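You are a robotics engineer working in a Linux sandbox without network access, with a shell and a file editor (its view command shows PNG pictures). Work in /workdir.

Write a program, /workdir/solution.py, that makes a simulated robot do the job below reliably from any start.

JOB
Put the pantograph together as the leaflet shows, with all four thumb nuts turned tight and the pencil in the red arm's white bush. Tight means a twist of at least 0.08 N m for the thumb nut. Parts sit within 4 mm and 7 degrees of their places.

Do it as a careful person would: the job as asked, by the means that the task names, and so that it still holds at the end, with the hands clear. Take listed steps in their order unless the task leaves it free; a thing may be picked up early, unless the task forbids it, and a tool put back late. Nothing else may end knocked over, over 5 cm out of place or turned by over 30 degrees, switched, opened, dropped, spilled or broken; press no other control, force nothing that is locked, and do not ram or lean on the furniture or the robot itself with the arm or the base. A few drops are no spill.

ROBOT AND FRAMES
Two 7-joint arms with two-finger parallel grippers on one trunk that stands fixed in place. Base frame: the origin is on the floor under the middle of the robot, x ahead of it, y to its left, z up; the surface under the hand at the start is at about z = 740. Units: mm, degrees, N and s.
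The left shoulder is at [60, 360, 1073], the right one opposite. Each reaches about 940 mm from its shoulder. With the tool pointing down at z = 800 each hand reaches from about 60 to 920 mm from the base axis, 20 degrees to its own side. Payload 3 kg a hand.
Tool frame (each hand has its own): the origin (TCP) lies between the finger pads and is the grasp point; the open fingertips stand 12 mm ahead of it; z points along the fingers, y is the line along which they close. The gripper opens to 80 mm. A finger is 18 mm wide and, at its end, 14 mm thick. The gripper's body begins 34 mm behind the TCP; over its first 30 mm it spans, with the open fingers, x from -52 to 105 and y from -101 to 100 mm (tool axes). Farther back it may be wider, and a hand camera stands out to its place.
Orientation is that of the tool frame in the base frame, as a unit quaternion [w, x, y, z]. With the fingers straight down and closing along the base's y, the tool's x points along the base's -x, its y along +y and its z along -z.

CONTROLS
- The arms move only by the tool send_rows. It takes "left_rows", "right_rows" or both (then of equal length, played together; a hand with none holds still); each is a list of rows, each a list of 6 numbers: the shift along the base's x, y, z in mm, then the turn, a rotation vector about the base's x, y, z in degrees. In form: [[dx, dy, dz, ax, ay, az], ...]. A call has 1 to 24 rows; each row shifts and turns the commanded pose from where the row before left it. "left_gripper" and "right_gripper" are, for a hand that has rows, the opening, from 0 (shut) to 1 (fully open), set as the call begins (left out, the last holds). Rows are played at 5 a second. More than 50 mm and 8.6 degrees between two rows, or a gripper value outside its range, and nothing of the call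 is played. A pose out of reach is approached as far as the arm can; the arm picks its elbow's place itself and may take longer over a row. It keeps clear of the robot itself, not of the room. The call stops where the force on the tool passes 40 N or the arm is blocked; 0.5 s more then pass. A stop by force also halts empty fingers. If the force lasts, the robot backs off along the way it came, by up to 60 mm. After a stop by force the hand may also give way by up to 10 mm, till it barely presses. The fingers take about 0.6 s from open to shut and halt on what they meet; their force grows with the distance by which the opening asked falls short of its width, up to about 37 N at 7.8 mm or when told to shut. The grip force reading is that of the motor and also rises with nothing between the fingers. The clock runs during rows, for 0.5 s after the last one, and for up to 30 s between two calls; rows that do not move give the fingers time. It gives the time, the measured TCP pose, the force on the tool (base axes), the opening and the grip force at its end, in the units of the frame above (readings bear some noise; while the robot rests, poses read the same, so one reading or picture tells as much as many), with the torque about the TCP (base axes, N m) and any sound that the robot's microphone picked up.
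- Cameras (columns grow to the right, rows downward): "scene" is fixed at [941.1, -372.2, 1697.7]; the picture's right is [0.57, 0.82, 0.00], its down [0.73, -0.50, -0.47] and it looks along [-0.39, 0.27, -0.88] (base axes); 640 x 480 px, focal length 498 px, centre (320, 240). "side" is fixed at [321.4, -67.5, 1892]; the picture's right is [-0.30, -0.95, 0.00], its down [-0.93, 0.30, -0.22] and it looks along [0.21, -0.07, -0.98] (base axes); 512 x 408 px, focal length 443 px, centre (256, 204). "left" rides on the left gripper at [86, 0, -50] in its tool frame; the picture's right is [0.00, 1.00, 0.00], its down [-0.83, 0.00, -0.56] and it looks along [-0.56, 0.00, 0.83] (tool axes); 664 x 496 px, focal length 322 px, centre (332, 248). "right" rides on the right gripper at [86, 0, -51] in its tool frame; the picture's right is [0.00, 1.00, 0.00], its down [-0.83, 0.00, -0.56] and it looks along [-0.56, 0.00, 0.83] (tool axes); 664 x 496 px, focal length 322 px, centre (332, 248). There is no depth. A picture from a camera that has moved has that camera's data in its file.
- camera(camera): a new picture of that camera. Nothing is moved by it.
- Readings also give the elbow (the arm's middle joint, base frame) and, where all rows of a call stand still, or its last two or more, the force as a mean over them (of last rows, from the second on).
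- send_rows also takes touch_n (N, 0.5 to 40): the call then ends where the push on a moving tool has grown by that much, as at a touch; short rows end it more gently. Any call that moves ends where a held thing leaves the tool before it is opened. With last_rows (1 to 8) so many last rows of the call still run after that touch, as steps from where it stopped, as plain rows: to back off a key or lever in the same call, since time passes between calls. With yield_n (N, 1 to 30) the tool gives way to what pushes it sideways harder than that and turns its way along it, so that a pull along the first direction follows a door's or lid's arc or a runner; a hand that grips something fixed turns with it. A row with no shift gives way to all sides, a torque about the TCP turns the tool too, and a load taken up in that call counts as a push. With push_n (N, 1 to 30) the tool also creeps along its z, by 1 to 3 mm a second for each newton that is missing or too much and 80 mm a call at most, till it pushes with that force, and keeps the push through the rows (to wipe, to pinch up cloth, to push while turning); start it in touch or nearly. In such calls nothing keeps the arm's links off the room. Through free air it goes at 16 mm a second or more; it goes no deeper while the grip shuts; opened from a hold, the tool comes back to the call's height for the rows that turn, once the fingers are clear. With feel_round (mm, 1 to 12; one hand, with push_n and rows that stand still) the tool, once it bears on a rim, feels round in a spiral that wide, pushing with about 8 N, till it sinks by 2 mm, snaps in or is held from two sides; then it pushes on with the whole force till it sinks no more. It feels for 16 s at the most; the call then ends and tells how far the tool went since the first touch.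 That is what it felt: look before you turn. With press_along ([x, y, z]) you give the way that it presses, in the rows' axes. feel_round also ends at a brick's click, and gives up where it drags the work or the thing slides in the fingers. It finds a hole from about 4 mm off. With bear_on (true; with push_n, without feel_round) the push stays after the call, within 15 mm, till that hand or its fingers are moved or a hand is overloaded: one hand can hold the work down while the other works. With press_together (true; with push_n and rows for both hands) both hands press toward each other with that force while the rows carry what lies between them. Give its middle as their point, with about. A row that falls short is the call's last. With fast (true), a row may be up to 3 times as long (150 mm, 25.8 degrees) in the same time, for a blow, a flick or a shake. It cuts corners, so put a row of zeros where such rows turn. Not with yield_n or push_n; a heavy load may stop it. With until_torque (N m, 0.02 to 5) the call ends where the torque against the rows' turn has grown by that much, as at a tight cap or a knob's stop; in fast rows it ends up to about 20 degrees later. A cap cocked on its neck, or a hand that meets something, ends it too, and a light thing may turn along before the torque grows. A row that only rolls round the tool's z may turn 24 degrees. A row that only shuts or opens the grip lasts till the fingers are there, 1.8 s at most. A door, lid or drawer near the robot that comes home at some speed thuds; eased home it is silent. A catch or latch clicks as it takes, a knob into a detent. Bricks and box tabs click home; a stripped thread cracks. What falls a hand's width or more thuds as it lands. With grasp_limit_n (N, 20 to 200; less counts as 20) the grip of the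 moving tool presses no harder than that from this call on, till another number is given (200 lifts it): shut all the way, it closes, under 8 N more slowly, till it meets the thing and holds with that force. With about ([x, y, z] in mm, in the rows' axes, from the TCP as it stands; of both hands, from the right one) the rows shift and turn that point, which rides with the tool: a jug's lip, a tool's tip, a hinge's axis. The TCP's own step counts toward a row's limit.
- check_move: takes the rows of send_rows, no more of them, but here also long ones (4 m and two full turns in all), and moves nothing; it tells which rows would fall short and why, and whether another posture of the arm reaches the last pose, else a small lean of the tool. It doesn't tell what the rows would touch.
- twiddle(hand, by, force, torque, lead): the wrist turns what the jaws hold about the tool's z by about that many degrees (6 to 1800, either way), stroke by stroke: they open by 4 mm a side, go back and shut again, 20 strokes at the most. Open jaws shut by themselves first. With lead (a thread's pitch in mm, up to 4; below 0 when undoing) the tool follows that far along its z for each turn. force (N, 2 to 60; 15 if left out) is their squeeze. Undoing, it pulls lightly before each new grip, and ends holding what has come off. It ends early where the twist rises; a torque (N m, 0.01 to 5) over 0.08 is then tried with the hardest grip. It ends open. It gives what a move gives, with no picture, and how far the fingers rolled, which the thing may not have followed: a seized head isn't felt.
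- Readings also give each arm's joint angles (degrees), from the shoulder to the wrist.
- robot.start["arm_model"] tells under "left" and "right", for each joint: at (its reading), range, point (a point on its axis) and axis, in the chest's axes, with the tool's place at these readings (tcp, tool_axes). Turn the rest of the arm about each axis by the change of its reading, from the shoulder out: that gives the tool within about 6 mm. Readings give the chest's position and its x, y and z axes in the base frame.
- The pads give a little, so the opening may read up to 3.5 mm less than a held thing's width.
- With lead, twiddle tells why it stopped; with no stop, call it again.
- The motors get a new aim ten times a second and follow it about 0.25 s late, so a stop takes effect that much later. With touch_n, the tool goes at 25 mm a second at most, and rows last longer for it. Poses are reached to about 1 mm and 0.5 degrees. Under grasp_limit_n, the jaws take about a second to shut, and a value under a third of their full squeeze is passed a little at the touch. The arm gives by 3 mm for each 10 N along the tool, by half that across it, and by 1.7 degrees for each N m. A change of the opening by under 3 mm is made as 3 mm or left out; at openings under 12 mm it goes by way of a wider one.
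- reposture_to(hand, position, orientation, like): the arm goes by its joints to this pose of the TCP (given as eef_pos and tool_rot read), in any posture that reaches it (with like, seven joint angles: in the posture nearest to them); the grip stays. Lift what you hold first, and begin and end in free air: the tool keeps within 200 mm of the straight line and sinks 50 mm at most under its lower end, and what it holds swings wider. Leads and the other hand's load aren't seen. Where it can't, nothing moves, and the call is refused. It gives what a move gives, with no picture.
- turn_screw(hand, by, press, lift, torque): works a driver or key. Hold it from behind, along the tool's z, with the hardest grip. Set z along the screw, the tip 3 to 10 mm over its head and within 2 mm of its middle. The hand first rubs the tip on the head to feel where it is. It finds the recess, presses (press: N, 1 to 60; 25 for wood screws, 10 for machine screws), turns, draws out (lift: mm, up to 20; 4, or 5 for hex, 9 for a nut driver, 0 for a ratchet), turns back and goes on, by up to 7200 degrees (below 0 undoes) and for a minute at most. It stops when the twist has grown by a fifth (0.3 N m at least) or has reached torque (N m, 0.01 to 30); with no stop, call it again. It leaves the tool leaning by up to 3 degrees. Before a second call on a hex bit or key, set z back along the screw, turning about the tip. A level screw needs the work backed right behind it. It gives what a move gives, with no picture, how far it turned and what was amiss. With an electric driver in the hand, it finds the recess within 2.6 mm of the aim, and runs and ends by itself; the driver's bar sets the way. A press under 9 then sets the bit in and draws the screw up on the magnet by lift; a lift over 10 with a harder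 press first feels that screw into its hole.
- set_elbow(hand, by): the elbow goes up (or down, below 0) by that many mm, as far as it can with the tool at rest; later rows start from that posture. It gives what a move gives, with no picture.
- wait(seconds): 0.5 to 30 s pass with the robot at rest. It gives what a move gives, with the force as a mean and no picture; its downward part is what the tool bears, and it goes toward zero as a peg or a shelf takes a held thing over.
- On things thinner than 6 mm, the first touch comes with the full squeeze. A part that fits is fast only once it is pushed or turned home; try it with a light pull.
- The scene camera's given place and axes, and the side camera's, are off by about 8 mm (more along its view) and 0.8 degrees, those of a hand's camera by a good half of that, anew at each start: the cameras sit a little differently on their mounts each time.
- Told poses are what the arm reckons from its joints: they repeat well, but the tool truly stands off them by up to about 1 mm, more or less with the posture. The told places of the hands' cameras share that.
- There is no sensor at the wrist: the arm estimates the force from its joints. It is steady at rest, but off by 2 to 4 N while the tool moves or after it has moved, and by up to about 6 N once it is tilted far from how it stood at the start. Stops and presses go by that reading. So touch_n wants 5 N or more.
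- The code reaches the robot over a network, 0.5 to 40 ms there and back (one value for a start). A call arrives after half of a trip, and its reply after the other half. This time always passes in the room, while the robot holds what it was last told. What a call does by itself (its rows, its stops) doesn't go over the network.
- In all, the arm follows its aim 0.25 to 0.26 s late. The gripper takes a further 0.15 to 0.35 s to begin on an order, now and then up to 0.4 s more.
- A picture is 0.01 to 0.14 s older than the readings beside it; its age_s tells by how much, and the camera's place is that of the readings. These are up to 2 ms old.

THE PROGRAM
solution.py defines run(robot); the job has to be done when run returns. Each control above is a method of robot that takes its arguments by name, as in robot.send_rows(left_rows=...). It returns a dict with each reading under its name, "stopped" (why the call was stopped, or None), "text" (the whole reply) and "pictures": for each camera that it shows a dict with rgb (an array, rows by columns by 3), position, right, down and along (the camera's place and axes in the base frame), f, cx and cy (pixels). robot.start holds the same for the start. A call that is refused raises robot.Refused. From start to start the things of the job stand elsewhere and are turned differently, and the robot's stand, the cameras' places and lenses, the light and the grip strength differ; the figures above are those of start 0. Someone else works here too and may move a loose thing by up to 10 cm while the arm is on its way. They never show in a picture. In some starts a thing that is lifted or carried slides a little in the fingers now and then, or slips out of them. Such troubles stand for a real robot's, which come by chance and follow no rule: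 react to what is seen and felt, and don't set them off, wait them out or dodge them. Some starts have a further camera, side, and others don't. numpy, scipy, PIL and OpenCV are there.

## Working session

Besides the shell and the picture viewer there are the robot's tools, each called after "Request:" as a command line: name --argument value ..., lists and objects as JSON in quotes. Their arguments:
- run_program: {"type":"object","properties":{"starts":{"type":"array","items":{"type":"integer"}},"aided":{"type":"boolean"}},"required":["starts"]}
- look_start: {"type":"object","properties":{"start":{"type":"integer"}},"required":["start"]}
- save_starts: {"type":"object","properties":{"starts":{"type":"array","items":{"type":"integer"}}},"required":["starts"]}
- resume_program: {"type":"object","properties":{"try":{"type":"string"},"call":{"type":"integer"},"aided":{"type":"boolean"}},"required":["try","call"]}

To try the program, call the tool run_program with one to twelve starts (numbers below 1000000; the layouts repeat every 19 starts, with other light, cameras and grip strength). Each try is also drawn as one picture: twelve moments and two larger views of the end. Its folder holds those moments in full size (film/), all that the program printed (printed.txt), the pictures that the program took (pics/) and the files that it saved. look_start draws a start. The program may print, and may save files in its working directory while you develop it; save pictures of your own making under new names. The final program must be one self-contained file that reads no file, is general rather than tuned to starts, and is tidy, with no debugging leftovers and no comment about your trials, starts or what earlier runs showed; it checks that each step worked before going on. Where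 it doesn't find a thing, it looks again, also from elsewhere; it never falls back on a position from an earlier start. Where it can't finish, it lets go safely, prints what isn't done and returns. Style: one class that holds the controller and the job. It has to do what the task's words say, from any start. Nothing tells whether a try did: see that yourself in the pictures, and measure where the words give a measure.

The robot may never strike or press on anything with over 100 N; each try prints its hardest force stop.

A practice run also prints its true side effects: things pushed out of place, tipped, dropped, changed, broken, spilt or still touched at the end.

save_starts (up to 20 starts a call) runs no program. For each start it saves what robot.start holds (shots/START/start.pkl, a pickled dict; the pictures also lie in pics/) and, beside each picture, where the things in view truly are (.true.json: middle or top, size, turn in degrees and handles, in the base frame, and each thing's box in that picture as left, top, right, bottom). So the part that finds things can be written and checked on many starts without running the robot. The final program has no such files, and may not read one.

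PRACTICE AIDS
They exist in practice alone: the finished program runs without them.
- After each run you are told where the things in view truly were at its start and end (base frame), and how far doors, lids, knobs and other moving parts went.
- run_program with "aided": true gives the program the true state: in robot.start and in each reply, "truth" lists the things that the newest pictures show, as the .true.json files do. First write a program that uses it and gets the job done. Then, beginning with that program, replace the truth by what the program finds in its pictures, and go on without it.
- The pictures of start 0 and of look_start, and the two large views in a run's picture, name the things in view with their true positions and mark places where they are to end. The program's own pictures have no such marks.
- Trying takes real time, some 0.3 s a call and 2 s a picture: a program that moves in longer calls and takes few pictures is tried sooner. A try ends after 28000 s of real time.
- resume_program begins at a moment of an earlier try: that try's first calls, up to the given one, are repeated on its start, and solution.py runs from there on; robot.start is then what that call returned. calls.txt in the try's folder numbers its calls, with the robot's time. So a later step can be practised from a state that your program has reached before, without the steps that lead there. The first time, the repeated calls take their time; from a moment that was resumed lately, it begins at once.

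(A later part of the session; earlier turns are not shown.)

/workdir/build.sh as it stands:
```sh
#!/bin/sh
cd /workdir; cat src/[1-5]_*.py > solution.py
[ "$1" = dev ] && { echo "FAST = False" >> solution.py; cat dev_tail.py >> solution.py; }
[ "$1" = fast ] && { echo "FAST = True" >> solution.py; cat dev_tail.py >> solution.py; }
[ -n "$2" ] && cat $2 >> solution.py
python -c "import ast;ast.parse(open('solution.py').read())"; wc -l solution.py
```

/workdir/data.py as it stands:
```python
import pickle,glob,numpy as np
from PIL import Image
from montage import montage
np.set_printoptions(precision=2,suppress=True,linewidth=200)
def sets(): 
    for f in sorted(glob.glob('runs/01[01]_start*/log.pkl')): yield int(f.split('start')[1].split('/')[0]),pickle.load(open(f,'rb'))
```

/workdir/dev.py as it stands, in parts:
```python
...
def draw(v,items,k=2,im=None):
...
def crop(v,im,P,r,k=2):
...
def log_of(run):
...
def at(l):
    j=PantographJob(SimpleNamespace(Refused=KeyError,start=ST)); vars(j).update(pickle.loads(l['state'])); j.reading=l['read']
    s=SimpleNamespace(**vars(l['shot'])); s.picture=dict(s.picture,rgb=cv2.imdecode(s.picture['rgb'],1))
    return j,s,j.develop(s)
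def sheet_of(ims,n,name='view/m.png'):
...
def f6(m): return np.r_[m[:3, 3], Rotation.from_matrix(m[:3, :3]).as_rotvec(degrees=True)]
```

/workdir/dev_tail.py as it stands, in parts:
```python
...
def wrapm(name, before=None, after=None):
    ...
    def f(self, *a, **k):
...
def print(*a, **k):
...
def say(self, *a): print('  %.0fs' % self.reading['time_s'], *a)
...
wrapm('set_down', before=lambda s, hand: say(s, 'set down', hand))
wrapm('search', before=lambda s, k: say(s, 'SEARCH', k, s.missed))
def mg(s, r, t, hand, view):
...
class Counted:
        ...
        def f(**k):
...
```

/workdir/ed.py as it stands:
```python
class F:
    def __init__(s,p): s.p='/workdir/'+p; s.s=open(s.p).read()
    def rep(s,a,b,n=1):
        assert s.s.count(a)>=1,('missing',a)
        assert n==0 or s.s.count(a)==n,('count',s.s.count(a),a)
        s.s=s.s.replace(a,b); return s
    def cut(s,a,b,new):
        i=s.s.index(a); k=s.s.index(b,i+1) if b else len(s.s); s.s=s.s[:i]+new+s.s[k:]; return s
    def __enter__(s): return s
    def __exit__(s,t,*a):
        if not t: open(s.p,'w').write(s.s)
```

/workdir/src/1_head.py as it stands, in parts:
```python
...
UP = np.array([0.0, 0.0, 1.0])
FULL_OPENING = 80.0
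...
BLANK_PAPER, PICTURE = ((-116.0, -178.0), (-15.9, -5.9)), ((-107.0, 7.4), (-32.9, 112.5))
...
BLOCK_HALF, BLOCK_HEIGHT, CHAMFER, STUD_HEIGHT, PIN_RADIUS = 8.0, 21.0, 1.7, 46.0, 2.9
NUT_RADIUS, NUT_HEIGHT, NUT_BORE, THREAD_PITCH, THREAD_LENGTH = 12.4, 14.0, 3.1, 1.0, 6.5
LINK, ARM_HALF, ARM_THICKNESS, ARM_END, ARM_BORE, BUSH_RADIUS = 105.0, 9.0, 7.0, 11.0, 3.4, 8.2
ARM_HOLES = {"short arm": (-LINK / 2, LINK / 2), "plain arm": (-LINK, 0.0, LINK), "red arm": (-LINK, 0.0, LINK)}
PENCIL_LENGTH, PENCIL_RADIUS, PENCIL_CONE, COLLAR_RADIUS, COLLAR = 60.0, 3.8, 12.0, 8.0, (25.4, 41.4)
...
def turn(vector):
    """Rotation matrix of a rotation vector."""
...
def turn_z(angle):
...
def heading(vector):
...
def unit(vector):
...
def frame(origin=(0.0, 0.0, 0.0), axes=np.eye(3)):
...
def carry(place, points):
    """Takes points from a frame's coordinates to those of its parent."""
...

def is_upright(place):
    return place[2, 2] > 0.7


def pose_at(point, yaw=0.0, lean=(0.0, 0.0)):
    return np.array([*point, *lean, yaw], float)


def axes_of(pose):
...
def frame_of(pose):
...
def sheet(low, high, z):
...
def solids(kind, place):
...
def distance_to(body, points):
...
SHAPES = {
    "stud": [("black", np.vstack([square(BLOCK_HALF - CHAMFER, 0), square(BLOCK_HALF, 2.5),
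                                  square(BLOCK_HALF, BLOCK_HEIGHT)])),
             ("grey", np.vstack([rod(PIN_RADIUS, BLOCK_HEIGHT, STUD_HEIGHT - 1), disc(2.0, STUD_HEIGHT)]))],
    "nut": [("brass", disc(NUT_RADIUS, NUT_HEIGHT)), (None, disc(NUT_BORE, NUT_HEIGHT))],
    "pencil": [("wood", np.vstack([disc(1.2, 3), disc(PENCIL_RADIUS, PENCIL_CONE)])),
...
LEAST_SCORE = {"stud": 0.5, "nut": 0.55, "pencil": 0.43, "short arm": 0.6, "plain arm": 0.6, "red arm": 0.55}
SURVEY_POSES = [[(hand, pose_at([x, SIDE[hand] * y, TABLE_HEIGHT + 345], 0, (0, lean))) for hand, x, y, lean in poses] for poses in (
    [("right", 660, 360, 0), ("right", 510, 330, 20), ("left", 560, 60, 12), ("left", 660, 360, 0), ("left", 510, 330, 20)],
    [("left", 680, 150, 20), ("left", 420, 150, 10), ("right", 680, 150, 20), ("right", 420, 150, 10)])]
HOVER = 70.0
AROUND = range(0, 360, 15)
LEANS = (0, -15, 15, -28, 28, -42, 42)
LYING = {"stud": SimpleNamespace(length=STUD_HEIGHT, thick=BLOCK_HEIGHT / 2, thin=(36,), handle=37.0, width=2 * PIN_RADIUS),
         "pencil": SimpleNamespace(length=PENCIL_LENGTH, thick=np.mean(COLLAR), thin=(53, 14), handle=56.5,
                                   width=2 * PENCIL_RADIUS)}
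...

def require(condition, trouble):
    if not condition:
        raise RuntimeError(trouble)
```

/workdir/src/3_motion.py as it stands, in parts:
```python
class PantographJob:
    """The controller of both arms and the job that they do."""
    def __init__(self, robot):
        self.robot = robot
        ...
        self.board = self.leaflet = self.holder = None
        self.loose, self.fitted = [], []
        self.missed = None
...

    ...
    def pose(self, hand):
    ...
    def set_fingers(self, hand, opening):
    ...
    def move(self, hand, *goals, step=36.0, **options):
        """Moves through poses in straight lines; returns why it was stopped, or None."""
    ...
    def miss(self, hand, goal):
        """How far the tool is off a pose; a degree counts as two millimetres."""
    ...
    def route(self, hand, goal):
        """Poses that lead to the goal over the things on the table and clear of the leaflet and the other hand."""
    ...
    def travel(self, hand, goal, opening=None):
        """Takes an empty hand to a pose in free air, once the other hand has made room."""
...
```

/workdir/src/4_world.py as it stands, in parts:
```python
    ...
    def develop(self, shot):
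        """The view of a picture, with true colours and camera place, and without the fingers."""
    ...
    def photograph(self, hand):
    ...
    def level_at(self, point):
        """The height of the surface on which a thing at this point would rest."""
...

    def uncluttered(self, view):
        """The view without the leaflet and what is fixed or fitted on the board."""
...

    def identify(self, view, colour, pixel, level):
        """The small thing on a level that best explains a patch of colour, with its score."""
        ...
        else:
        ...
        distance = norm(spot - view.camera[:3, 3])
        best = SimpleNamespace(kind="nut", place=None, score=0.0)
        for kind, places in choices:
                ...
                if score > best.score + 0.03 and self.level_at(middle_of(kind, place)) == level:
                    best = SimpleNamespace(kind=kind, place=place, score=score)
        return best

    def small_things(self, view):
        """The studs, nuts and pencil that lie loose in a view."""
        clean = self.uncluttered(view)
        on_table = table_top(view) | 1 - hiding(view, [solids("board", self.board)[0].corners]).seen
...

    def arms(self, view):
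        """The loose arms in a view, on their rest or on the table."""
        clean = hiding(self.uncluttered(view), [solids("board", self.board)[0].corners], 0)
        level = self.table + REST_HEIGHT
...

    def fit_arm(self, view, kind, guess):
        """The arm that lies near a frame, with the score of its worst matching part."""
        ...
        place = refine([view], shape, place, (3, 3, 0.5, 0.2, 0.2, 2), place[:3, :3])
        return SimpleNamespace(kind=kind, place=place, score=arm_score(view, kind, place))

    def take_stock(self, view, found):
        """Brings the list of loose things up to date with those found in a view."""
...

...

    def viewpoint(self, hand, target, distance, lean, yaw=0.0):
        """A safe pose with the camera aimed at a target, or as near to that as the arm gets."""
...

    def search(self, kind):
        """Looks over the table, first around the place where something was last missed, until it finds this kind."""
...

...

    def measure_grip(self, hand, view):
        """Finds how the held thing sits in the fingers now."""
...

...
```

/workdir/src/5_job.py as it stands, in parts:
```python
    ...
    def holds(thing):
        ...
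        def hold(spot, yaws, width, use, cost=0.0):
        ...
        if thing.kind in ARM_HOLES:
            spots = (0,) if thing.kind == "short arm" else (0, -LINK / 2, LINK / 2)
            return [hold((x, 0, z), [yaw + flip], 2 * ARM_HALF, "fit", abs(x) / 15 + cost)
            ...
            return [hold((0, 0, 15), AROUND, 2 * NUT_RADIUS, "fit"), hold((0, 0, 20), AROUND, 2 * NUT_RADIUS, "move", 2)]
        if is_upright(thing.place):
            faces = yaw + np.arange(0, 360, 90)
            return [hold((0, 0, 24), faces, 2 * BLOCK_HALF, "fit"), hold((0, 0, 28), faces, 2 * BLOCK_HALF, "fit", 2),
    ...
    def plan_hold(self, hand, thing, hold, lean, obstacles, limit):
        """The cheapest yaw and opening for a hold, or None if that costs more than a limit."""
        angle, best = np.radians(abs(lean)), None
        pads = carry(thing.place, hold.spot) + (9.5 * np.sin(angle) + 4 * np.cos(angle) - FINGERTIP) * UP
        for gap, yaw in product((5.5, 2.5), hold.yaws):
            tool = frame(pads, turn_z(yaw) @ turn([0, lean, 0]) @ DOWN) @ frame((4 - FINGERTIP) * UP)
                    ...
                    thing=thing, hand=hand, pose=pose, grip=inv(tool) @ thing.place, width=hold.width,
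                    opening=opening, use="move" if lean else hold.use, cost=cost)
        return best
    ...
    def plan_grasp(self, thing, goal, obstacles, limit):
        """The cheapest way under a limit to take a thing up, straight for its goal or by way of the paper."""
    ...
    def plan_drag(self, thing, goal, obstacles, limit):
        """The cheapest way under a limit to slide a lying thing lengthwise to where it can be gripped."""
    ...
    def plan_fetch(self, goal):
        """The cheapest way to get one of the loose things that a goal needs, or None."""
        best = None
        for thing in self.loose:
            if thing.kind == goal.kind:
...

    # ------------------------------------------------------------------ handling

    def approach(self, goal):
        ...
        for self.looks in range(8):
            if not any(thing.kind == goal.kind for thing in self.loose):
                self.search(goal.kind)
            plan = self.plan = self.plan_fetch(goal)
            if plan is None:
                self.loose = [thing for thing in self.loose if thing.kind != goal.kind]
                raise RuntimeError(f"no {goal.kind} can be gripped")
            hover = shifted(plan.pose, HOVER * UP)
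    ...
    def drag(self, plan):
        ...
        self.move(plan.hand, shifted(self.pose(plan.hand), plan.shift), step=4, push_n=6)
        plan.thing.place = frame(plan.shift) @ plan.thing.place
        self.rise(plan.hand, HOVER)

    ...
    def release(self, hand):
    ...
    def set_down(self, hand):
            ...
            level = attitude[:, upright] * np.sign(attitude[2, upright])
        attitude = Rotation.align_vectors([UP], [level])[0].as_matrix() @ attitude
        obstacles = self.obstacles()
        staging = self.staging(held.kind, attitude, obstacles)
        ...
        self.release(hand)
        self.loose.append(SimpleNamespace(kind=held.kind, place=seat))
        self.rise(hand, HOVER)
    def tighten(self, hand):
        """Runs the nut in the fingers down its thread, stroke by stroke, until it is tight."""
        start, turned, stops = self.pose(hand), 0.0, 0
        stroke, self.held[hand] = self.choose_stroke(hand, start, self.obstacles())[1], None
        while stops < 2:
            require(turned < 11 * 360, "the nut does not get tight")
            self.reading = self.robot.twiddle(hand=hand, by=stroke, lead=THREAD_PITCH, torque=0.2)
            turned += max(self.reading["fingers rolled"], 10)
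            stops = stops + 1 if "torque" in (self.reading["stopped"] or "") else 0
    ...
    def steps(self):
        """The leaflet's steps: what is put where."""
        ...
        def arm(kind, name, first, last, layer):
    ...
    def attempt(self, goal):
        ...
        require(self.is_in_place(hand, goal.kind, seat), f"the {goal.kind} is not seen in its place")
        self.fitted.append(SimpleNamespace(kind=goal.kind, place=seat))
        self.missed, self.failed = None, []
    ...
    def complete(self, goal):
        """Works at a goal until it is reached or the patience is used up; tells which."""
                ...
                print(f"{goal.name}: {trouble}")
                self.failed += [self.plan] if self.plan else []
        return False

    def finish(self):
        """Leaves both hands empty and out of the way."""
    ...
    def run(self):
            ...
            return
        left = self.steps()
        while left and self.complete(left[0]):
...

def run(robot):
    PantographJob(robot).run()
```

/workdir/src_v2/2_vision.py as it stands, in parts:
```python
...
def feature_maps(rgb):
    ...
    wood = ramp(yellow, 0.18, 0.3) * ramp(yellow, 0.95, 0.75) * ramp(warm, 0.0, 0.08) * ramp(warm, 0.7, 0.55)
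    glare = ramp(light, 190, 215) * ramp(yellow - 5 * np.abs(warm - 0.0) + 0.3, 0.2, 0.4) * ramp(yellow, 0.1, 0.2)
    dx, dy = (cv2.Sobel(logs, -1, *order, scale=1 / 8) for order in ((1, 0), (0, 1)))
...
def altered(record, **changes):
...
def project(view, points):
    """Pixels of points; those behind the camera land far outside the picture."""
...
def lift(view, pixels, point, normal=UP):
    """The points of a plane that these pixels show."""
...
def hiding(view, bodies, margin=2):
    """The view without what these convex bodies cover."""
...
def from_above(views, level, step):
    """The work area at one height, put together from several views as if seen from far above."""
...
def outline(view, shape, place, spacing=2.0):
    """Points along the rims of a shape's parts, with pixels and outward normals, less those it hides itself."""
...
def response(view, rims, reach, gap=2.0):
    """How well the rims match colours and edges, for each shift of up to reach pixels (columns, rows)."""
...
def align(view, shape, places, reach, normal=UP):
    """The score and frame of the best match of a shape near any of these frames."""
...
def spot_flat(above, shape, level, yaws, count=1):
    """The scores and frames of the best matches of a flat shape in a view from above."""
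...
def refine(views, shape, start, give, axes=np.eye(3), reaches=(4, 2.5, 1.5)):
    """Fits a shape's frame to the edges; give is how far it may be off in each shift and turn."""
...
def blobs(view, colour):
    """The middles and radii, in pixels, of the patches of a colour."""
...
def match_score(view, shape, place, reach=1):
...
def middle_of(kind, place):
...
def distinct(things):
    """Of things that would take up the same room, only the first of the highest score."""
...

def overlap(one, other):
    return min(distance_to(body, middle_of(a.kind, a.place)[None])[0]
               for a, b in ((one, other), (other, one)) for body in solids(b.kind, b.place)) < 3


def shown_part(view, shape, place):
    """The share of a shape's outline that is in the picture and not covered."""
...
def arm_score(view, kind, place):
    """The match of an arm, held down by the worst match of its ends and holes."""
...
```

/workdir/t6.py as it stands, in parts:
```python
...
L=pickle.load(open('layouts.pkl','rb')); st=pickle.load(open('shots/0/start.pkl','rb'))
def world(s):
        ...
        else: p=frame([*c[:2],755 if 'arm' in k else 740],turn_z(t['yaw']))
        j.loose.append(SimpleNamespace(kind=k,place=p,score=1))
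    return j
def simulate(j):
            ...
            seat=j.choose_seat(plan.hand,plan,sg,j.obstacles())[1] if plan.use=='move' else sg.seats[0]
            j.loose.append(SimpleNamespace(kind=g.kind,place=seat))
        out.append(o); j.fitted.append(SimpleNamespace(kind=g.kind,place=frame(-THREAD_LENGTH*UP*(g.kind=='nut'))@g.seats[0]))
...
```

```bash
cd /workdir && python - <<'E'
from ed import F
with F('src/1_head.py') as f:
    f.rep('''def is_upright(place):
    return place[2, 2] > 0.7
''','''def is_upright(place):
    return place[2, 2] > 0.7


def slant(place):
    """How far a frame is from having one of its axes plumb."""
    return np.degrees(np.arccos(min(1.0, np.abs(place[2, :3]).max())))
''')
    f.rep('''HOVER = 70.0
''','''SEARCH_ANGLES = [((15, -35), (15, 35)), ((35, 0), (0, 0)), ((20, -70), (20, 70))]
RESTING_TILTS = {"stud": (0, 20, 40, 70, 90, 110), "nut": (0, 20, 40, 65, 90), "pencil": (0, 50, 70, 90, 110, 130)}
HOVER = 70.0
''')
    f.rep('''def require(condition''','''def thing_at(kind, place, score=1.0, in_depth=False):
    """A part of the pantograph; in_depth tells that its height and slant were measured, not assumed."""
    return SimpleNamespace(kind=kind, place=place, score=score, in_depth=in_depth)


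def require(condition''')
with F('src/2_vision.py') as f:
    f.rep('np.abs(warm - 0.0)','np.abs(warm)')
    f.rep('''def overlap(one, other):
    return min(distance_to(body, middle_of(a.kind, a.place)[None])[0]
               for a, b in ((one, other), (other, one)) for body in solids(b.kind, b.place)) < 3
''','''def overlap(one, other, margin=3.0):
    return min(distance_to(body, middle_of(a.kind, a.place)[None])[0]
               for a, b in ((one, other), (other, one)) for body in solids(b.kind, b.place)) < margin
''')
    f.s+='''

def score_of(view, kind, place):
    return arm_score(view, kind, place) if kind in ARM_HOLES else match_score(view, SHAPES[kind], place)


def small_guesses(kind, views, table):
    """For each patch of its colour that two views agree on, the frames that a small thing may have there."""
    colour, along = ("black", BLOCK_HEIGHT / 2) if kind == "stud" else ("brass", NUT_HEIGHT / 2)
    to_middle = frame(-(np.mean(COLLAR) if kind == "pencil" else along) * UP)
    attitudes = [turn_z(yaw) @ turn([0, -tilt, 0]) for tilt, yaw in product(RESTING_TILTS[kind], range(0, 360, 20))]
    others = np.array([pixel for pixel, _ in blobs(views[1], colour)] + [(-1e3, -1e3)])
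    for pixel, radius in blobs(views[0], colour):
        ray = np.array([lift(views[0], pixel, (table + height) * UP) for height in range(4, 64)])
        gaps = norm(project(views[1], ray)[:, None] - others, axis=2).min(1)
        point = ray[gaps.argmin()]
        if gaps.min() < radius and 3 < radius * norm(point - views[0].camera[:3, 3]) / views[0].focal < 20:
            yield [frame(point, attitude) @ to_middle for attitude in attitudes]


def arm_guesses(kind, view, table):
    """For each bar in a view that may be an arm, its frames with the ends at any heights."""
    level, half = table + 22, ARM_HOLES[kind][-1]
    above = from_above([view], level + ARM_THICKNESS, 3.0)
    for _, flat in spot_flat(above, SHAPES[kind], level, range(0, 360 if kind == "red arm" else 180, 3), 8):
        pixels, frames = project(view, carry(flat, [(-half, 0, 0), (half, 0, 0)])), []
        for heights in product(range(0, 61, 10), repeat=2):
            first, last = (lift(view, pixel, (table + height) * UP) for pixel, height in zip(pixels, heights))
            pitch = np.degrees(np.arcsin(unit(last - first)[2]))
            if abs(pitch) < 30:
                frames.append(frame((first + last) / 2, turn_z(heading(last - first)) @ turn([0, -pitch, 0])))
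        yield frames


def fit_in_depth(kind, views, guesses):
    """The thing near any of these frames that suits two views best, free in height and slant."""
    shape, reach = SHAPES[kind], 16 if kind in ARM_HOLES else 5
    matches = [align(views[0], shape, [guess], reach) for guess in guesses]
    matches.sort(key=lambda match: -match[0] - match_score(views[1], shape, match[1], 6))
    places = [refine(views, shape, place, (4, 4, 4, 8, 8, 8), reaches=(6, 4, 2.5, 1.5)) for _, place in matches[:3]]
    return max((thing_at(kind, place, np.mean([score_of(view, kind, place) for view in views]), True)
                for place in places), key=lambda thing: thing.score)
'''
with F('src/3_motion.py') as f:
    f.rep("self.loose, self.fitted = [], []","self.loose, self.fitted, self.goals = [], [], []")
with F('src/4_world.py') as f:
    f.cut('''    def uncluttered(''','''    def identify''','''    def uncluttered(self, view, things):
        """The view without the leaflet, what is fixed on the board and these things."""
        bodies = solids("leaflet", self.leaflet) + solids("fittings", self.board)
        bodies += [body for thing in things for body in solids(thing.kind, thing.place)]
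        return hiding(view, [body.corners for body in bodies])

    def unexplained(self, view):
        """The view without the things whose places are settled, and without the picture on the board."""
        view = self.uncluttered(view, self.fitted + [thing for thing in self.loose if thing.in_depth])
        return hiding(view, [carry(self.board, sheet(*PICTURE, 0))])

''')
    f.rep('SimpleNamespace(kind="nut", place=None, score=0.0)','thing_at("nut", None, 0.0)')
    f.rep('SimpleNamespace(kind=kind, place=place, score=score)','thing_at(kind, place, score)')
    f.rep('SimpleNamespace(kind=kind, place=place, score=arm_score(view, kind, place))','thing_at(kind, place, arm_score(view, kind, place))')
    f.rep('clean = self.uncluttered(view)','clean = self.unexplained(view)')
    f.rep('hiding(self.uncluttered(view), [','hiding(self.unexplained(view), [')
    f.rep('''    def take_stock(''','''    def fallen(self, kind, views):
        """The things of a kind, not yet known, that two views show at any height and slant."""
        views = [self.uncluttered(view, []) for view in views]
        known = [thing for thing in self.loose + self.fitted if (thing.kind == "stud") == (kind == "stud")]
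        guesses = arm_guesses(kind, views[0], self.table) if kind in ARM_HOLES else small_guesses(kind, views, self.table)
        found = []
        for thing in (fit_in_depth(kind, views, frames) for frames in guesses):
            lowest = min(body.corners[:, 2].min() for body in solids(kind, thing.place))
            thing.place[2, 3] += max(0.0, self.table - lowest)
            if (thing.score > FALLEN_SCORE[kind] and -4 < lowest - self.table < 55
                    and not any(overlap(thing, other, 0.0) for other in known)):
                found.append(thing)
        return distinct(found)[:1]

    def count(self, kind):
        return sum(thing.kind == kind for thing in self.loose)

    def take_stock(''')
    f.cut('''    def search(self, kind):''','''    def measure_grip''','''    def look_for(self, kind, spot, angles):
        """Looks at a spot from two sides; tells whether that showed one more thing of a kind."""
        hand, known, views = "left" if spot[1] > 0 else "right", self.count(kind), []
        for lean, yaw in angles:
            self.travel(hand, self.viewpoint(hand, np.r_[spot[:2], self.table], 270, lean, yaw), FULL_OPENING)
            views.append(self.photograph(hand))
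        self.loose += self.fallen(kind, views)
        for view in views:
            if self.count(kind) <= known:
                self.take_stock(view, self.arms(view) if kind in ARM_HOLES else self.small_things(view))
        return self.count(kind) > known

    def search(self, kind):
        """Looks for a thing where it was last missed and, if none of its kind is left, all over the table."""
        near, self.missed = self.missed, None
        if near is not None and self.count(kind) < sum(goal.kind == kind for goal in self.goals):
            any(self.look_for(kind, near, angles) for angles in SEARCH_ANGLES)
        if near is None:
            near = self.board[:3, 3] + [0, 300 if kind in ARM_HOLES else -200, 0]
        spots = sorted(product((330, 560, 790), (-450, -230, 0, 230, 450)), key=lambda spot: norm(spot - near[:2]))
        if not self.count(kind) and not any(self.look_for(kind, spot, angles)
                                            for angles, spot in product(SEARCH_ANGLES[:2], spots)):
            self.patience -= 3
            raise RuntimeError(f"no {kind} was found")

    def forget(self, thing):
        """Takes a thing off the list, so that it is looked for anew."""
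        if any(thing is other for other in self.loose):
            self.loose, self.missed = [other for other in self.loose if other is not thing], middle_of(thing.kind, thing.place)

    def inspect(self, hand, thing):
        """Looks at a thing from close above; gives the things seen."""
        view, kind = self.photograph(hand), thing.kind
        self.forget(thing)
        if thing.in_depth:
            place = refine([view], SHAPES[kind], thing.place, (1, 1, 0.3, 0.5, 0.5, 1))
            score = match_score(view, SHAPES[kind], place) / max(0.5, shown_part(view, SHAPES[kind], place))
            found = [thing_at(kind, place, score, True)] if score > 0.7 * FALLEN_SCORE[kind] else []
        elif kind in ARM_HOLES:
            found = [arm for arm in [self.fit_arm(view, kind, thing.place)] if arm.score > LEAST_SCORE[kind]]
        else:
            found = self.small_things(view)
        self.take_stock(view, found)
        if any(overlap(thing, new) for new in found):
            self.missed = None
        return found

''')
with F('src/1_head.py') as f:
    f.rep('''SURVEY_POSES =''','''FALLEN_SCORE = {"stud": 0.42, "nut": 0.5, "pencil": 0.35, "short arm": 0.33, "plain arm": 0.33, "red arm": 0.4}
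SURVEY_POSES =''')
with F('src/5_job.py') as f:
    f.cut('''            spots = (0,) if thing.kind''','''        if is_upright(thing.place):
            faces''','''            spots = (0, -25, 25) if thing.kind == "short arm" else (0, -25, 25, -55, 55)
            return [hold((x, 0, z), [yaw + flip], 2 * ARM_HALF, "fit", abs(x) / 10 + cost)
                    for x, (z, cost), flip in product(spots, ((7.5, 0), (13.3, 3), (15, 6)), (0, 180))]
        if thing.kind == "nut" and is_upright(thing.place):
            return [hold((0, 0, 15), AROUND, 2 * NUT_RADIUS, "fit"), hold((0, 0, 20), AROUND, 2 * NUT_RADIUS, "move", 2)]
        if thing.kind == "nut":
            return [hold((4, 0, NUT_HEIGHT / 2), heading(thing.place[:3, 2]) + np.array([0, 180]), 2 * NUT_RADIUS, "move")]
        if thing.kind == "pencil" and is_upright(thing.place):
            return [hold((0, 0, LYING["pencil"].handle), AROUND, 2 * PENCIL_RADIUS, "fit")]
''')
    f.rep('''        angle, best = np.radians(abs(lean)), None
''','''        angle, best = np.radians(abs(lean)), None
        use = "move" if lean or slant(thing.place) > 10 else hold.use
''')
    f.rep('''opening=opening, use="move" if lean else hold.use, cost=cost)''','''opening=opening, use=use, cost=cost)''')
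    f.cut('''        best = None
        for thing in self.loose:''','''    # ------------------------------------------------------------------ handling''','''        things, best = [thing for thing in self.loose if thing.kind == goal.kind], None
        on_board = [thing for thing in things if self.level_at(middle_of(thing.kind, thing.place)) > self.board[2, 3]]
        for group in (on_board, things):
            for thing in group:
                obstacles = self.obstacles(thing)
                best = self.plan_grasp(thing, goal, obstacles, best.cost if best else 150) or best
                if thing.kind in LYING and not is_upright(thing.place) and (best is None or best.cost > 35):
                    best = self.plan_drag(thing, goal, obstacles, best.cost if best else 150) or best
            if best:
                break
        return best

''')
    f.rep('''            if not any(thing.kind == goal.kind for thing in self.loose):
                self.search(goal.kind)
''','''            self.search(goal.kind)
''')
    f.rep('''                self.loose = [thing for thing in self.loose if thing.kind != goal.kind]
''','''                for thing in [thing for thing in self.loose if thing.kind == goal.kind]:
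                    self.forget(thing)
''')
    f.rep('''        plan.thing.place = frame(plan.shift) @ plan.thing.place
''','''        plan.thing.place, plan.thing.in_depth = frame(plan.shift) @ plan.thing.place, False
''')
    f.rep('''        attitude = Rotation.align_vectors([UP], [level])[0].as_matrix() @ attitude
''','''        righting = Rotation.align_vectors([UP], [level])[0].as_rotvec(degrees=True)
        attitude = turn(unit(righting) * min(norm(righting), 45)) @ attitude
''')
    f.rep('SimpleNamespace(kind=held.kind, place=seat)','thing_at(held.kind, seat)')
    f.rep('SimpleNamespace(kind=goal.kind, place=seat)','thing_at(goal.kind, seat)')
    f.rep('''        start, turned, stops = self.pose(hand), 0.0, 0
''','''        start, turned, stops = self.pose(hand), 0.0, 0
        if norm(start[3:5]) > 3:
            start = pose_at(carry(frame_of(start) @ self.held[hand].grip, 15 * UP), start[5])
            self.release(hand)
            self.move(hand, start, step=5)
''')
    f.rep('''                self.failed += [self.plan] if self.plan else []
''','''                if self.plan:
                    self.failed.append(self.plan)
                    self.forget(self.plan.thing)
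                    self.plan = None
''')
    f.cut('''        left = self.steps()''','''def run(robot)''','''        self.goals = self.steps()
        while self.goals and self.complete(self.goals[0]):
            print("Done:", self.goals.pop(0).name)
        self.finish()
        for goal in self.goals:
            print("Not done:", goal.name)


''')
with F('t6.py') as f:
    f.rep('SimpleNamespace(kind=k,place=p,score=1)','thing_at(k,p)'); f.rep('SimpleNamespace(kind=g.kind,place=seat)','thing_at(g.kind,seat)')
with F('dev.py') as f:
    f.rep("j.reading=l['read']\n","j.reading=l['read']\n    for t in j.loose+j.fitted: vars(t).setdefault('in_depth',False)\n")
with F('dev_tail.py') as f:
    f.rep("wrapm('search', before=lambda s, k: say(s, 'SEARCH', k, s.missed))","wrapm('look_for', after=lambda s, r, t, k, spot, a: say(s, 'LOOK', k, spot, a, r))\nwrapm('fallen', after=lambda s, r, t, k, v: [say(s, 'FALLEN', k, f6(x.place), 'slant %.0f score %.2f' % (slant(x.place), x.score)) for x in r])")
open('inj.py','w').write('''
RNG = np.random.default_rng()
P = {'stud': 0.15, 'short arm': 0.5, 'plain arm': 0.6, 'red arm': 0.6, 'nut': 0.4, 'pencil': 0.45}
DONE = set(); go0 = PantographJob.go
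def go(s, hand, goal, opening=None):
    h = s.held[hand]; key = (len(s.fitted), hand)
    if h and key not in DONE and s.miss(hand, goal) > 60:
        DONE.add(key)
        if RNG.random() < P[h.kind]:
            way = [s.pose(hand)] + s.route(hand, goal); L = np.r_[0, np.cumsum([norm((b - a)[:3]) for a, b in zip(way, way[1:])])]
            u = RNG.uniform(0.15, 1) * L[-1]; k = np.searchsorted(L, u)
            s.move(hand, *way[1:k], way[k - 1] + (way[k] - way[k - 1]) * (u - L[k - 1]) / (L[k] - L[k - 1]))
            print('DROP', h.kind, s.pose(hand)[:3]); s.set_fingers(hand, h.width + 12); s.set_fingers(hand, 0)
    go0(s, hand, goal, opening)
PantographJob.go = go
''')
E
python t6.py 0 3 8 15; cat > t16.py <<'E'
# stereo finder on old 'inspect' pairs is not available; use calibration views of the dataset runs
from dev import *
Lg=log_of('014_start44'); V=[]
for l in Lg:
    if 'calibrate_camera' in l['why']: V.append(l)
last=[l for l in Lg if 'inspect' in l['why']][0]; j,_,_=at(last); known=j.loose; j.loose=[]
vs=[j.develop(at(l)[1]) for l in V]
for t in known: print(t.kind,f6(t.place))
for a,b in ((1,3),(5,7),(4,6)):
  for kind in ('stud','nut','pencil','short arm','red arm'):
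    t0=time.time(); views=[j.uncluttered(v,[]) for v in (vs[a],vs[b])]
    G=arm_guesses(kind,views[0],j.table) if kind in ARM_HOLES else small_guesses(kind,views,j.table)
    R=[fit_in_depth(kind,views,g) for g in G]
    print(a,b,kind,'%.1fs'%(time.time()-t0),[(np.round(r.place[:3,3]).tolist(),round(slant(r.place)),round(r.score,2)) for r in R])
E
python t16.py
```

```text
0 Rf6 Rf6 Lf6 Rf7 Lf5 Lf4 Lf7 Lf4 Rf5 Rf5 Rf5 Rf5 Dr55(70)Rm^15:27w60Ru6 t9
3 Rf6 Rf6 Lf6 Lf7 Lf5 Lf4 Lf7 Lf4 Lf5 Rf5 Lf5 Lf7 Rm^28:24w16Lu6 t7
8 Lf7 Rm16w16Lf5 Rf6 Rm24w6Lu6Lf5 Lf5 Lf4 Lf7 Lf4 Lf8 Rm18w25Lf5 Rf9 Rm^42:26w25Lf5 Rm24w8Lu6 t8
15 Rf6 Rf6 Rf6 Rf6 Lf5 Lf5 Lf7 Lf4 Rf7 Lf8 Rm^15:20w25Rf5 Rm^28:21w25Rf5 Lu6 t10
short arm [544.29 340.22 755.63  -0.07  -0.01 169.94]
plain arm [552.09 383.46 755.73  -0.07  -0.08 169.91]
short arm [529.03 253.74 755.47  -0.03   0.03 169.97]
red arm [536.87 297.03 755.68  -0.01  -0.05 -10.04]
nut [ 455.5  -201.84  740.28    0.      0.      0.35]
nut [ 547.81 -272.42  740.28    0.     -0.      0.02]
nut [ 509.34 -351.53  740.28   -0.     -0.      0.42]
nut [ 670.63 -445.54  740.28   -0.     -0.      0.52]
stud [ 595.15 -224.4   740.28    0.01   -0.01   71.14]
stud [ 529.82 -229.4   740.28    0.01   -0.     48.2 ]
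stud [ 472.42 -297.54  740.28    0.     -0.     36.04]
pencil [ 739.1  -370.14  748.28  -93.41  -49.77  -93.4 ]
stud [802.93 -16.6  740.28   0.    -0.    70.25]
stud [585.06 307.19 748.28 117.78 -18.26 117.78]
stud [494.4  323.17 748.28  -1.4  -89.99  -1.4 ]
1 3 stud 2.6s [([537.0, 38.0, 769.0], 9, np.float64(0.31)), ([532.0, 10.0, 743.0], 24, np.float64(0.17)), ([548.0, 67.0, 744.0], 14, np.float64(0.26)), ([794.0, -16.0, 751.0], 10, np.float64(0.26))]
1 3 nut 0.0s []
1 3 pencil 0.0s []
1 3 short arm 6.3s [([606.0, -74.0, 770.0], 16, np.float64(0.14)), ([745.0, 42.0, 774.0], 25, np.float64(0.27)), ([746.0, -62.0, 772.0], 23, np.float64(0.1)), ([746.0, 48.0, 773.0], 20, np.float64(0.08)), ([755.0, -148.0, 764.0], 17, np.float64(0.13)), ([611.0, 23.0, 771.0], 32, np.float64(0.05)), ([556.0, -16.0, 751.0], 0, np.float64(0.23)), ([589.0, 42.0, 786.0], 9, np.float64(0.13))]
1 3 red arm 11.2s [([699.0, 12.0, 747.0], 34, np.float64(0.15)), ([615.0, -19.0, 759.0], 12, np.float64(0.1)), ([667.0, -2.0, 766.0], 29, np.float64(0.11)), ([763.0, -130.0, 759.0], 13, np.float64(0.14)), ([643.0, 85.0, 745.0], 15, np.float64(0.07)), ([608.0, -131.0, 752.0], 8, np.float64(0.17)), ([629.0, 88.0, 749.0], 1, np.float64(0.08)), ([736.0, -0.0, 781.0], 17, np.float64(0.14))]
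5 7 stud 2.2s [([530.0, 8.0, 749.0], 22, np.float64(0.21)), ([546.0, 1.0, 748.0], 43, np.float64(0.2)), ([536.0, 58.0, 753.0], 16, np.float64(0.32))]
5 7 nut 0.0s []
5 7 pencil 0.0s []
5 7 short arm 5.6s [([502.0, 23.0, 752.0], 3, np.float64(0.1)), ([502.0, 88.0, 753.0], 40, np.float64(0.29)), ([606.0, -86.0, 765.0], 11, np.float64(0.18)), ([556.0, -15.0, 751.0], 1, np.float64(0.23)), ([591.0, 39.0, 752.0], 4, np.float64(0.11)), ([748.0, 15.0, 772.0], 17, np.float64(0.05)), ([743.0, 43.0, 778.0], 29, np.float64(0.16)), ([781.0, -98.0, 740.0], 23, np.float64(0.09))]
5 7 red arm 10.9s [([617.0, -15.0, 748.0], 7, np.float64(0.1)), ([607.0, -128.0, 751.0], 6, np.float64(0.19)), ([681.0, -52.0, 748.0], 30, np.float64(0.11)), ([679.0, 3.0, 763.0], 17, np.float64(0.08)), ([688.0, 59.0, 747.0], 35, np.float64(0.14)), ([698.0, 66.0, 740.0], 16, np.float64(0.07)), ([508.0, 57.0, 764.0], 11, np.float64(0.09)), ([702.0, 4.0, 762.0], 12, np.float64(0.07))]
4 6 stud 6.6s [([590.0, -211.0, 753.0], 6, np.float64(0.47)), ([531.0, 9.0, 737.0], 3, np.float64(0.22)), ([559.0, 6.0, 757.0], 28, np.float64(0.17)), ([782.0, -17.0, 764.0], 38, np.float64(0.64)), ([535.0, 50.0, 746.0], 1, np.float64(0.22)), ([533.0, 51.0, 757.0], 16, np.float64(0.21)), ([536.0, 70.0, 747.0], 2, np.float64(0.19)), ([528.0, 6.0, 752.0], 21, np.float64(0.23)), ([533.0, 4.0, 759.0], 3, np.float64(0.21)), ([523.0, 19.0, 732.0], 19, np.float64(0.18))]
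4 6 nut 0.0s []
4 6 pencil 0.0s []
4 6 short arm 4.8s [([607.0, -69.0, 754.0], 4, np.float64(0.13)), ([607.0, -91.0, 753.0], 8, np.float64(0.19)), ([590.0, 39.0, 754.0], 4, np.float64(0.14)), ([762.0, -68.0, 754.0], 23, np.float64(0.16)), ([764.0, 29.0, 754.0], 16, np.float64(0.1)), ([616.0, 19.0, 775.0], 22, np.float64(0.09)), ([593.0, 34.0, 784.0], 7, np.float64(0.15)), ([607.0, -162.0, 743.0], 10, np.float64(0.14))]
4 6 red arm 9.0s [([608.0, -16.0, 761.0], 12, np.float64(0.11)), ([606.0, -127.0, 757.0], 18, np.float64(0.12)), ([675.0, 17.0, 766.0], 9, np.float64(0.12)), ([670.0, 22.0, 773.0], 7, np.float64(0.11)), ([549.0, 104.0, 764.0], 14, np.float64(0.2)), ([585.0, -29.0, 750.0], 9, np.float64(0.14)), ([683.0, -87.0, 755.0], 8, np.float64(0.07)), ([623.0, -5.0, 756.0], 4, np.float64(0.11))]
```

```bash
cd /workdir && cat > t17.py <<'E'
from dev import *
ims=[]
for run in sorted(glob.glob('runs/014*')+glob.glob('runs/013*')):
    try: Lg=log_of(run[5:])
    except Exception: continue
    I=[l for l in Lg if 'inspect' in l['why']]
    if not I: continue
    j,_,_=at(I[0]); 
    print(run,[(t.kind[0],round(t.score,2),'L' if not is_upright(t.place) else '', np.round(t.place[:2,3]).tolist() if t.place[1,3]>190 else '') for t in j.loose if 'arm' not in t.kind])
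    if run.endswith('44'):
        for l in Lg[:5]:
            v=j.develop(at(l)[1]); F=[t for t in j.small_things(v) if t.place[1,3]>190]
            for t in F: ims.append(crop(v,draw(v,[(t.kind,t.place)],k=4),t.place[:3,3],200,k=4))
sheet_of(ims,len(ims))
E
python t17.py
```

```text
runs/013_start1 [('n', 0.92, '', ''), ('n', 0.91, '', ''), ('n', 0.88, '', ''), ('n', 0.77, '', ''), ('s', 0.73, '', ''), ('s', 0.64, '', ''), ('p', 0.51, 'L', '')]
runs/014_start38 [('n', 0.96, '', ''), ('n', 0.94, '', ''), ('n', 0.92, '', ''), ('s', 0.7, '', ''), ('s', 0.67, '', ''), ('s', 0.61, '', ''), ('s', 0.57, '', ''), ('p', 0.67, 'L', '')]
runs/014_start40 [('n', 0.95, '', ''), ('n', 0.94, '', ''), ('n', 0.94, '', ''), ('n', 0.92, '', ''), ('s', 0.72, '', ''), ('s', 0.71, '', ''), ('s', 0.69, '', ''), ('p', 0.67, 'L', ''), ('s', 0.76, '', '')]
runs/014_start42 [('n', 0.98, '', ''), ('n', 0.97, '', ''), ('n', 0.97, '', ''), ('n', 0.94, '', ''), ('s', 0.67, '', ''), ('s', 0.6, '', ''), ('s', 0.55, '', ''), ('s', 0.52, '', ''), ('p', 0.48, 'L', '')]
runs/014_start43 [('n', 0.96, '', ''), ('n', 0.94, '', ''), ('n', 0.92, '', ''), ('n', 0.83, '', ''), ('s', 0.66, '', ''), ('p', 0.66, 'L', ''), ('s', 0.62, '', ''), ('s', 0.57, '', ''), ('s', 0.54, '', '')]
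runs/014_start44 [('n', 0.98, '', ''), ('n', 0.95, '', ''), ('n', 0.95, '', ''), ('n', 0.93, '', ''), ('s', 0.63, '', ''), ('s', 0.62, '', ''), ('s', 0.55, '', ''), ('p', 0.54, 'L', ''), ('s', 0.76, '', ''), ('s', 0.52, 'L', [585.0, 307.0]), ('s', 0.51, 'L', [494.0, 323.0])]
runs/014_start45 [('n', 0.93, '', ''), ('n', 0.91, '', ''), ('n', 0.91, '', ''), ('s', 0.75, '', ''), ('s', 0.69, '', ''), ('s', 0.61, '', ''), ('p', 0.56, 'L', ''), ('n', 0.88, '', ''), ('s', 0.78, '', '')]
runs/014_start46 [('n', 0.96, '', ''), ('n', 0.94, '', ''), ('n', 0.79, '', ''), ('n', 0.75, '', ''), ('s', 0.72, '', ''), ('s', 0.67, '', ''), ('s', 0.67, '', ''), ('s', 0.61, 'L', ''), ('p', 0.59, 'L', ''), ('s', 0.53, 'L', [573.0, 366.0])]
runs/014_start48 [('n', 0.96, '', ''), ('n', 0.89, '', ''), ('n', 0.87, '', ''), ('s', 0.73, '', ''), ('s', 0.71, '', ''), ('s', 0.69, '', ''), ('p', 0.67, 'L', ''), ('s', 0.76, '', ''), ('n', 0.92, '', ''), ('s', 0.55, 'L', [446.0, 321.0])]
runs/014_start49 [('n', 0.96, '', ''), ('n', 0.9, '', ''), ('n', 0.88, '', ''), ('s', 0.76, '', ''), ('s', 0.74, '', ''), ('s', 0.72, '', ''), ('s', 0.63, '', ''), ('p', 0.58, 'L', ''), ('n', 0.88, '', '')]
runs/014_start54 [('n', 0.98, '', ''), ('n', 0.97, '', ''), ('n', 0.96, '', ''), ('n', 0.93, '', ''), ('s', 0.79, '', ''), ('s', 0.77, '', ''), ('p', 0.74, 'L', ''), ('s', 0.84, '', ''), ('s', 0.75, '', '')]
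runs/014_start55 [('n', 0.89, '', ''), ('n', 0.89, '', ''), ('n', 0.88, '', ''), ('s', 0.68, '', ''), ('p', 0.67, 'L', ''), ('s', 0.66, '', ''), ('s', 0.59, '', ''), ('s', 0.72, '', '')]
```

View /workdir/view/m.png

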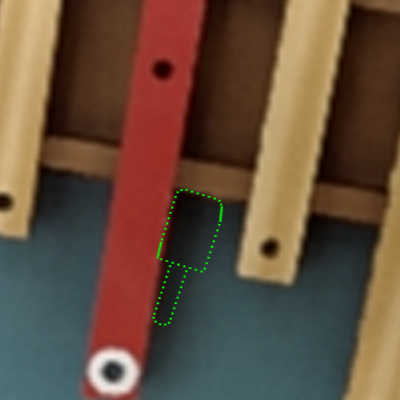

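```bash
cd /workdir && cat > t18.py <<'E'
from dev import *
R=[]
for run in sorted(glob.glob('runs/014*')+glob.glob('runs/013*')):
    try: Lg=log_of(run[5:])
    except Exception: continue
    I=[l for l in Lg if 'inspect' in l['why']]
    if not I: continue
    j0,_,_=at(I[0])
    for l in Lg[:5]+I[:6]:
        j=j0 if 'survey' in l['why'] else at(l)[0]
        v=j.develop(at(l)[1])
        for t in j.small_things(v):
            if t.kind=='stud': 
                rims=outline(v,SHAPES['stud'],t.place)
                R.append((t.place[1,3]>190,'survey' in l['why'],t.score,*[response(v,[r],1).max() for r in rims],*[response(v,[altered(r,colour=None)],1).max() for r in rims],is_upright(t.place)))
R=np.array(R,float)
for g in (0,1):
    for s in (0,1):
        a=R[(R[:,0]==g)&(R[:,1]==s)][:,2:]
        if len(a): print('ghost' if g else 'real','survey' if s else 'close',len(a)); print(np.percentile(a,[0,5,25,50,100],axis=0) if not g else a)
E
python t18.py
```

```text
real close 63
[[0.56 0.56 0.44 0.64 0.57 0.  ]
 [0.59 0.65 0.5  0.75 0.75 1.  ]
 [0.74 0.79 0.66 0.83 0.83 1.  ]
 [0.78 0.88 0.71 0.88 0.88 1.  ]
 [0.92 0.96 0.89 0.96 0.95 1.  ]]
real survey 95
[[0.52 0.59 0.43 0.6  0.46 0.  ]
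 [0.55 0.63 0.48 0.65 0.7  1.  ]
 [0.64 0.71 0.58 0.73 0.81 1.  ]
 [0.71 0.78 0.66 0.78 0.87 1.  ]
 [0.86 0.91 0.82 0.91 0.96 1.  ]]
ghost survey 1
[[0.52 0.35 0.78 0.28 0.73 0.  ]]
```

```bash
cd /workdir && python - <<'E'
from ed import F
with F('src/2_vision.py') as f:
    f.rep('''    return arm_score(view, kind, place) if kind in ARM_HOLES else match_score(view, SHAPES[kind], place)
''','''    """How well a thing matches a view; a stud matches no better than its block."""
    if kind in ARM_HOLES:
        return arm_score(view, kind, place)
    return min(match_score(view, shape, place) for shape in [SHAPES[kind]] + [SHAPES[kind][:1]] * (kind == "stud"))
''')
with F('src/4_world.py') as f:
    f.rep('''                score = match_score(view, SHAPES[kind], place)
                if score > best.score + 0.03''','''                score = score_of(view, kind, place)
                if score > best.score + 0.03''')
E
./build.sh fast inj.py
```

```text
1586 solution.py
```

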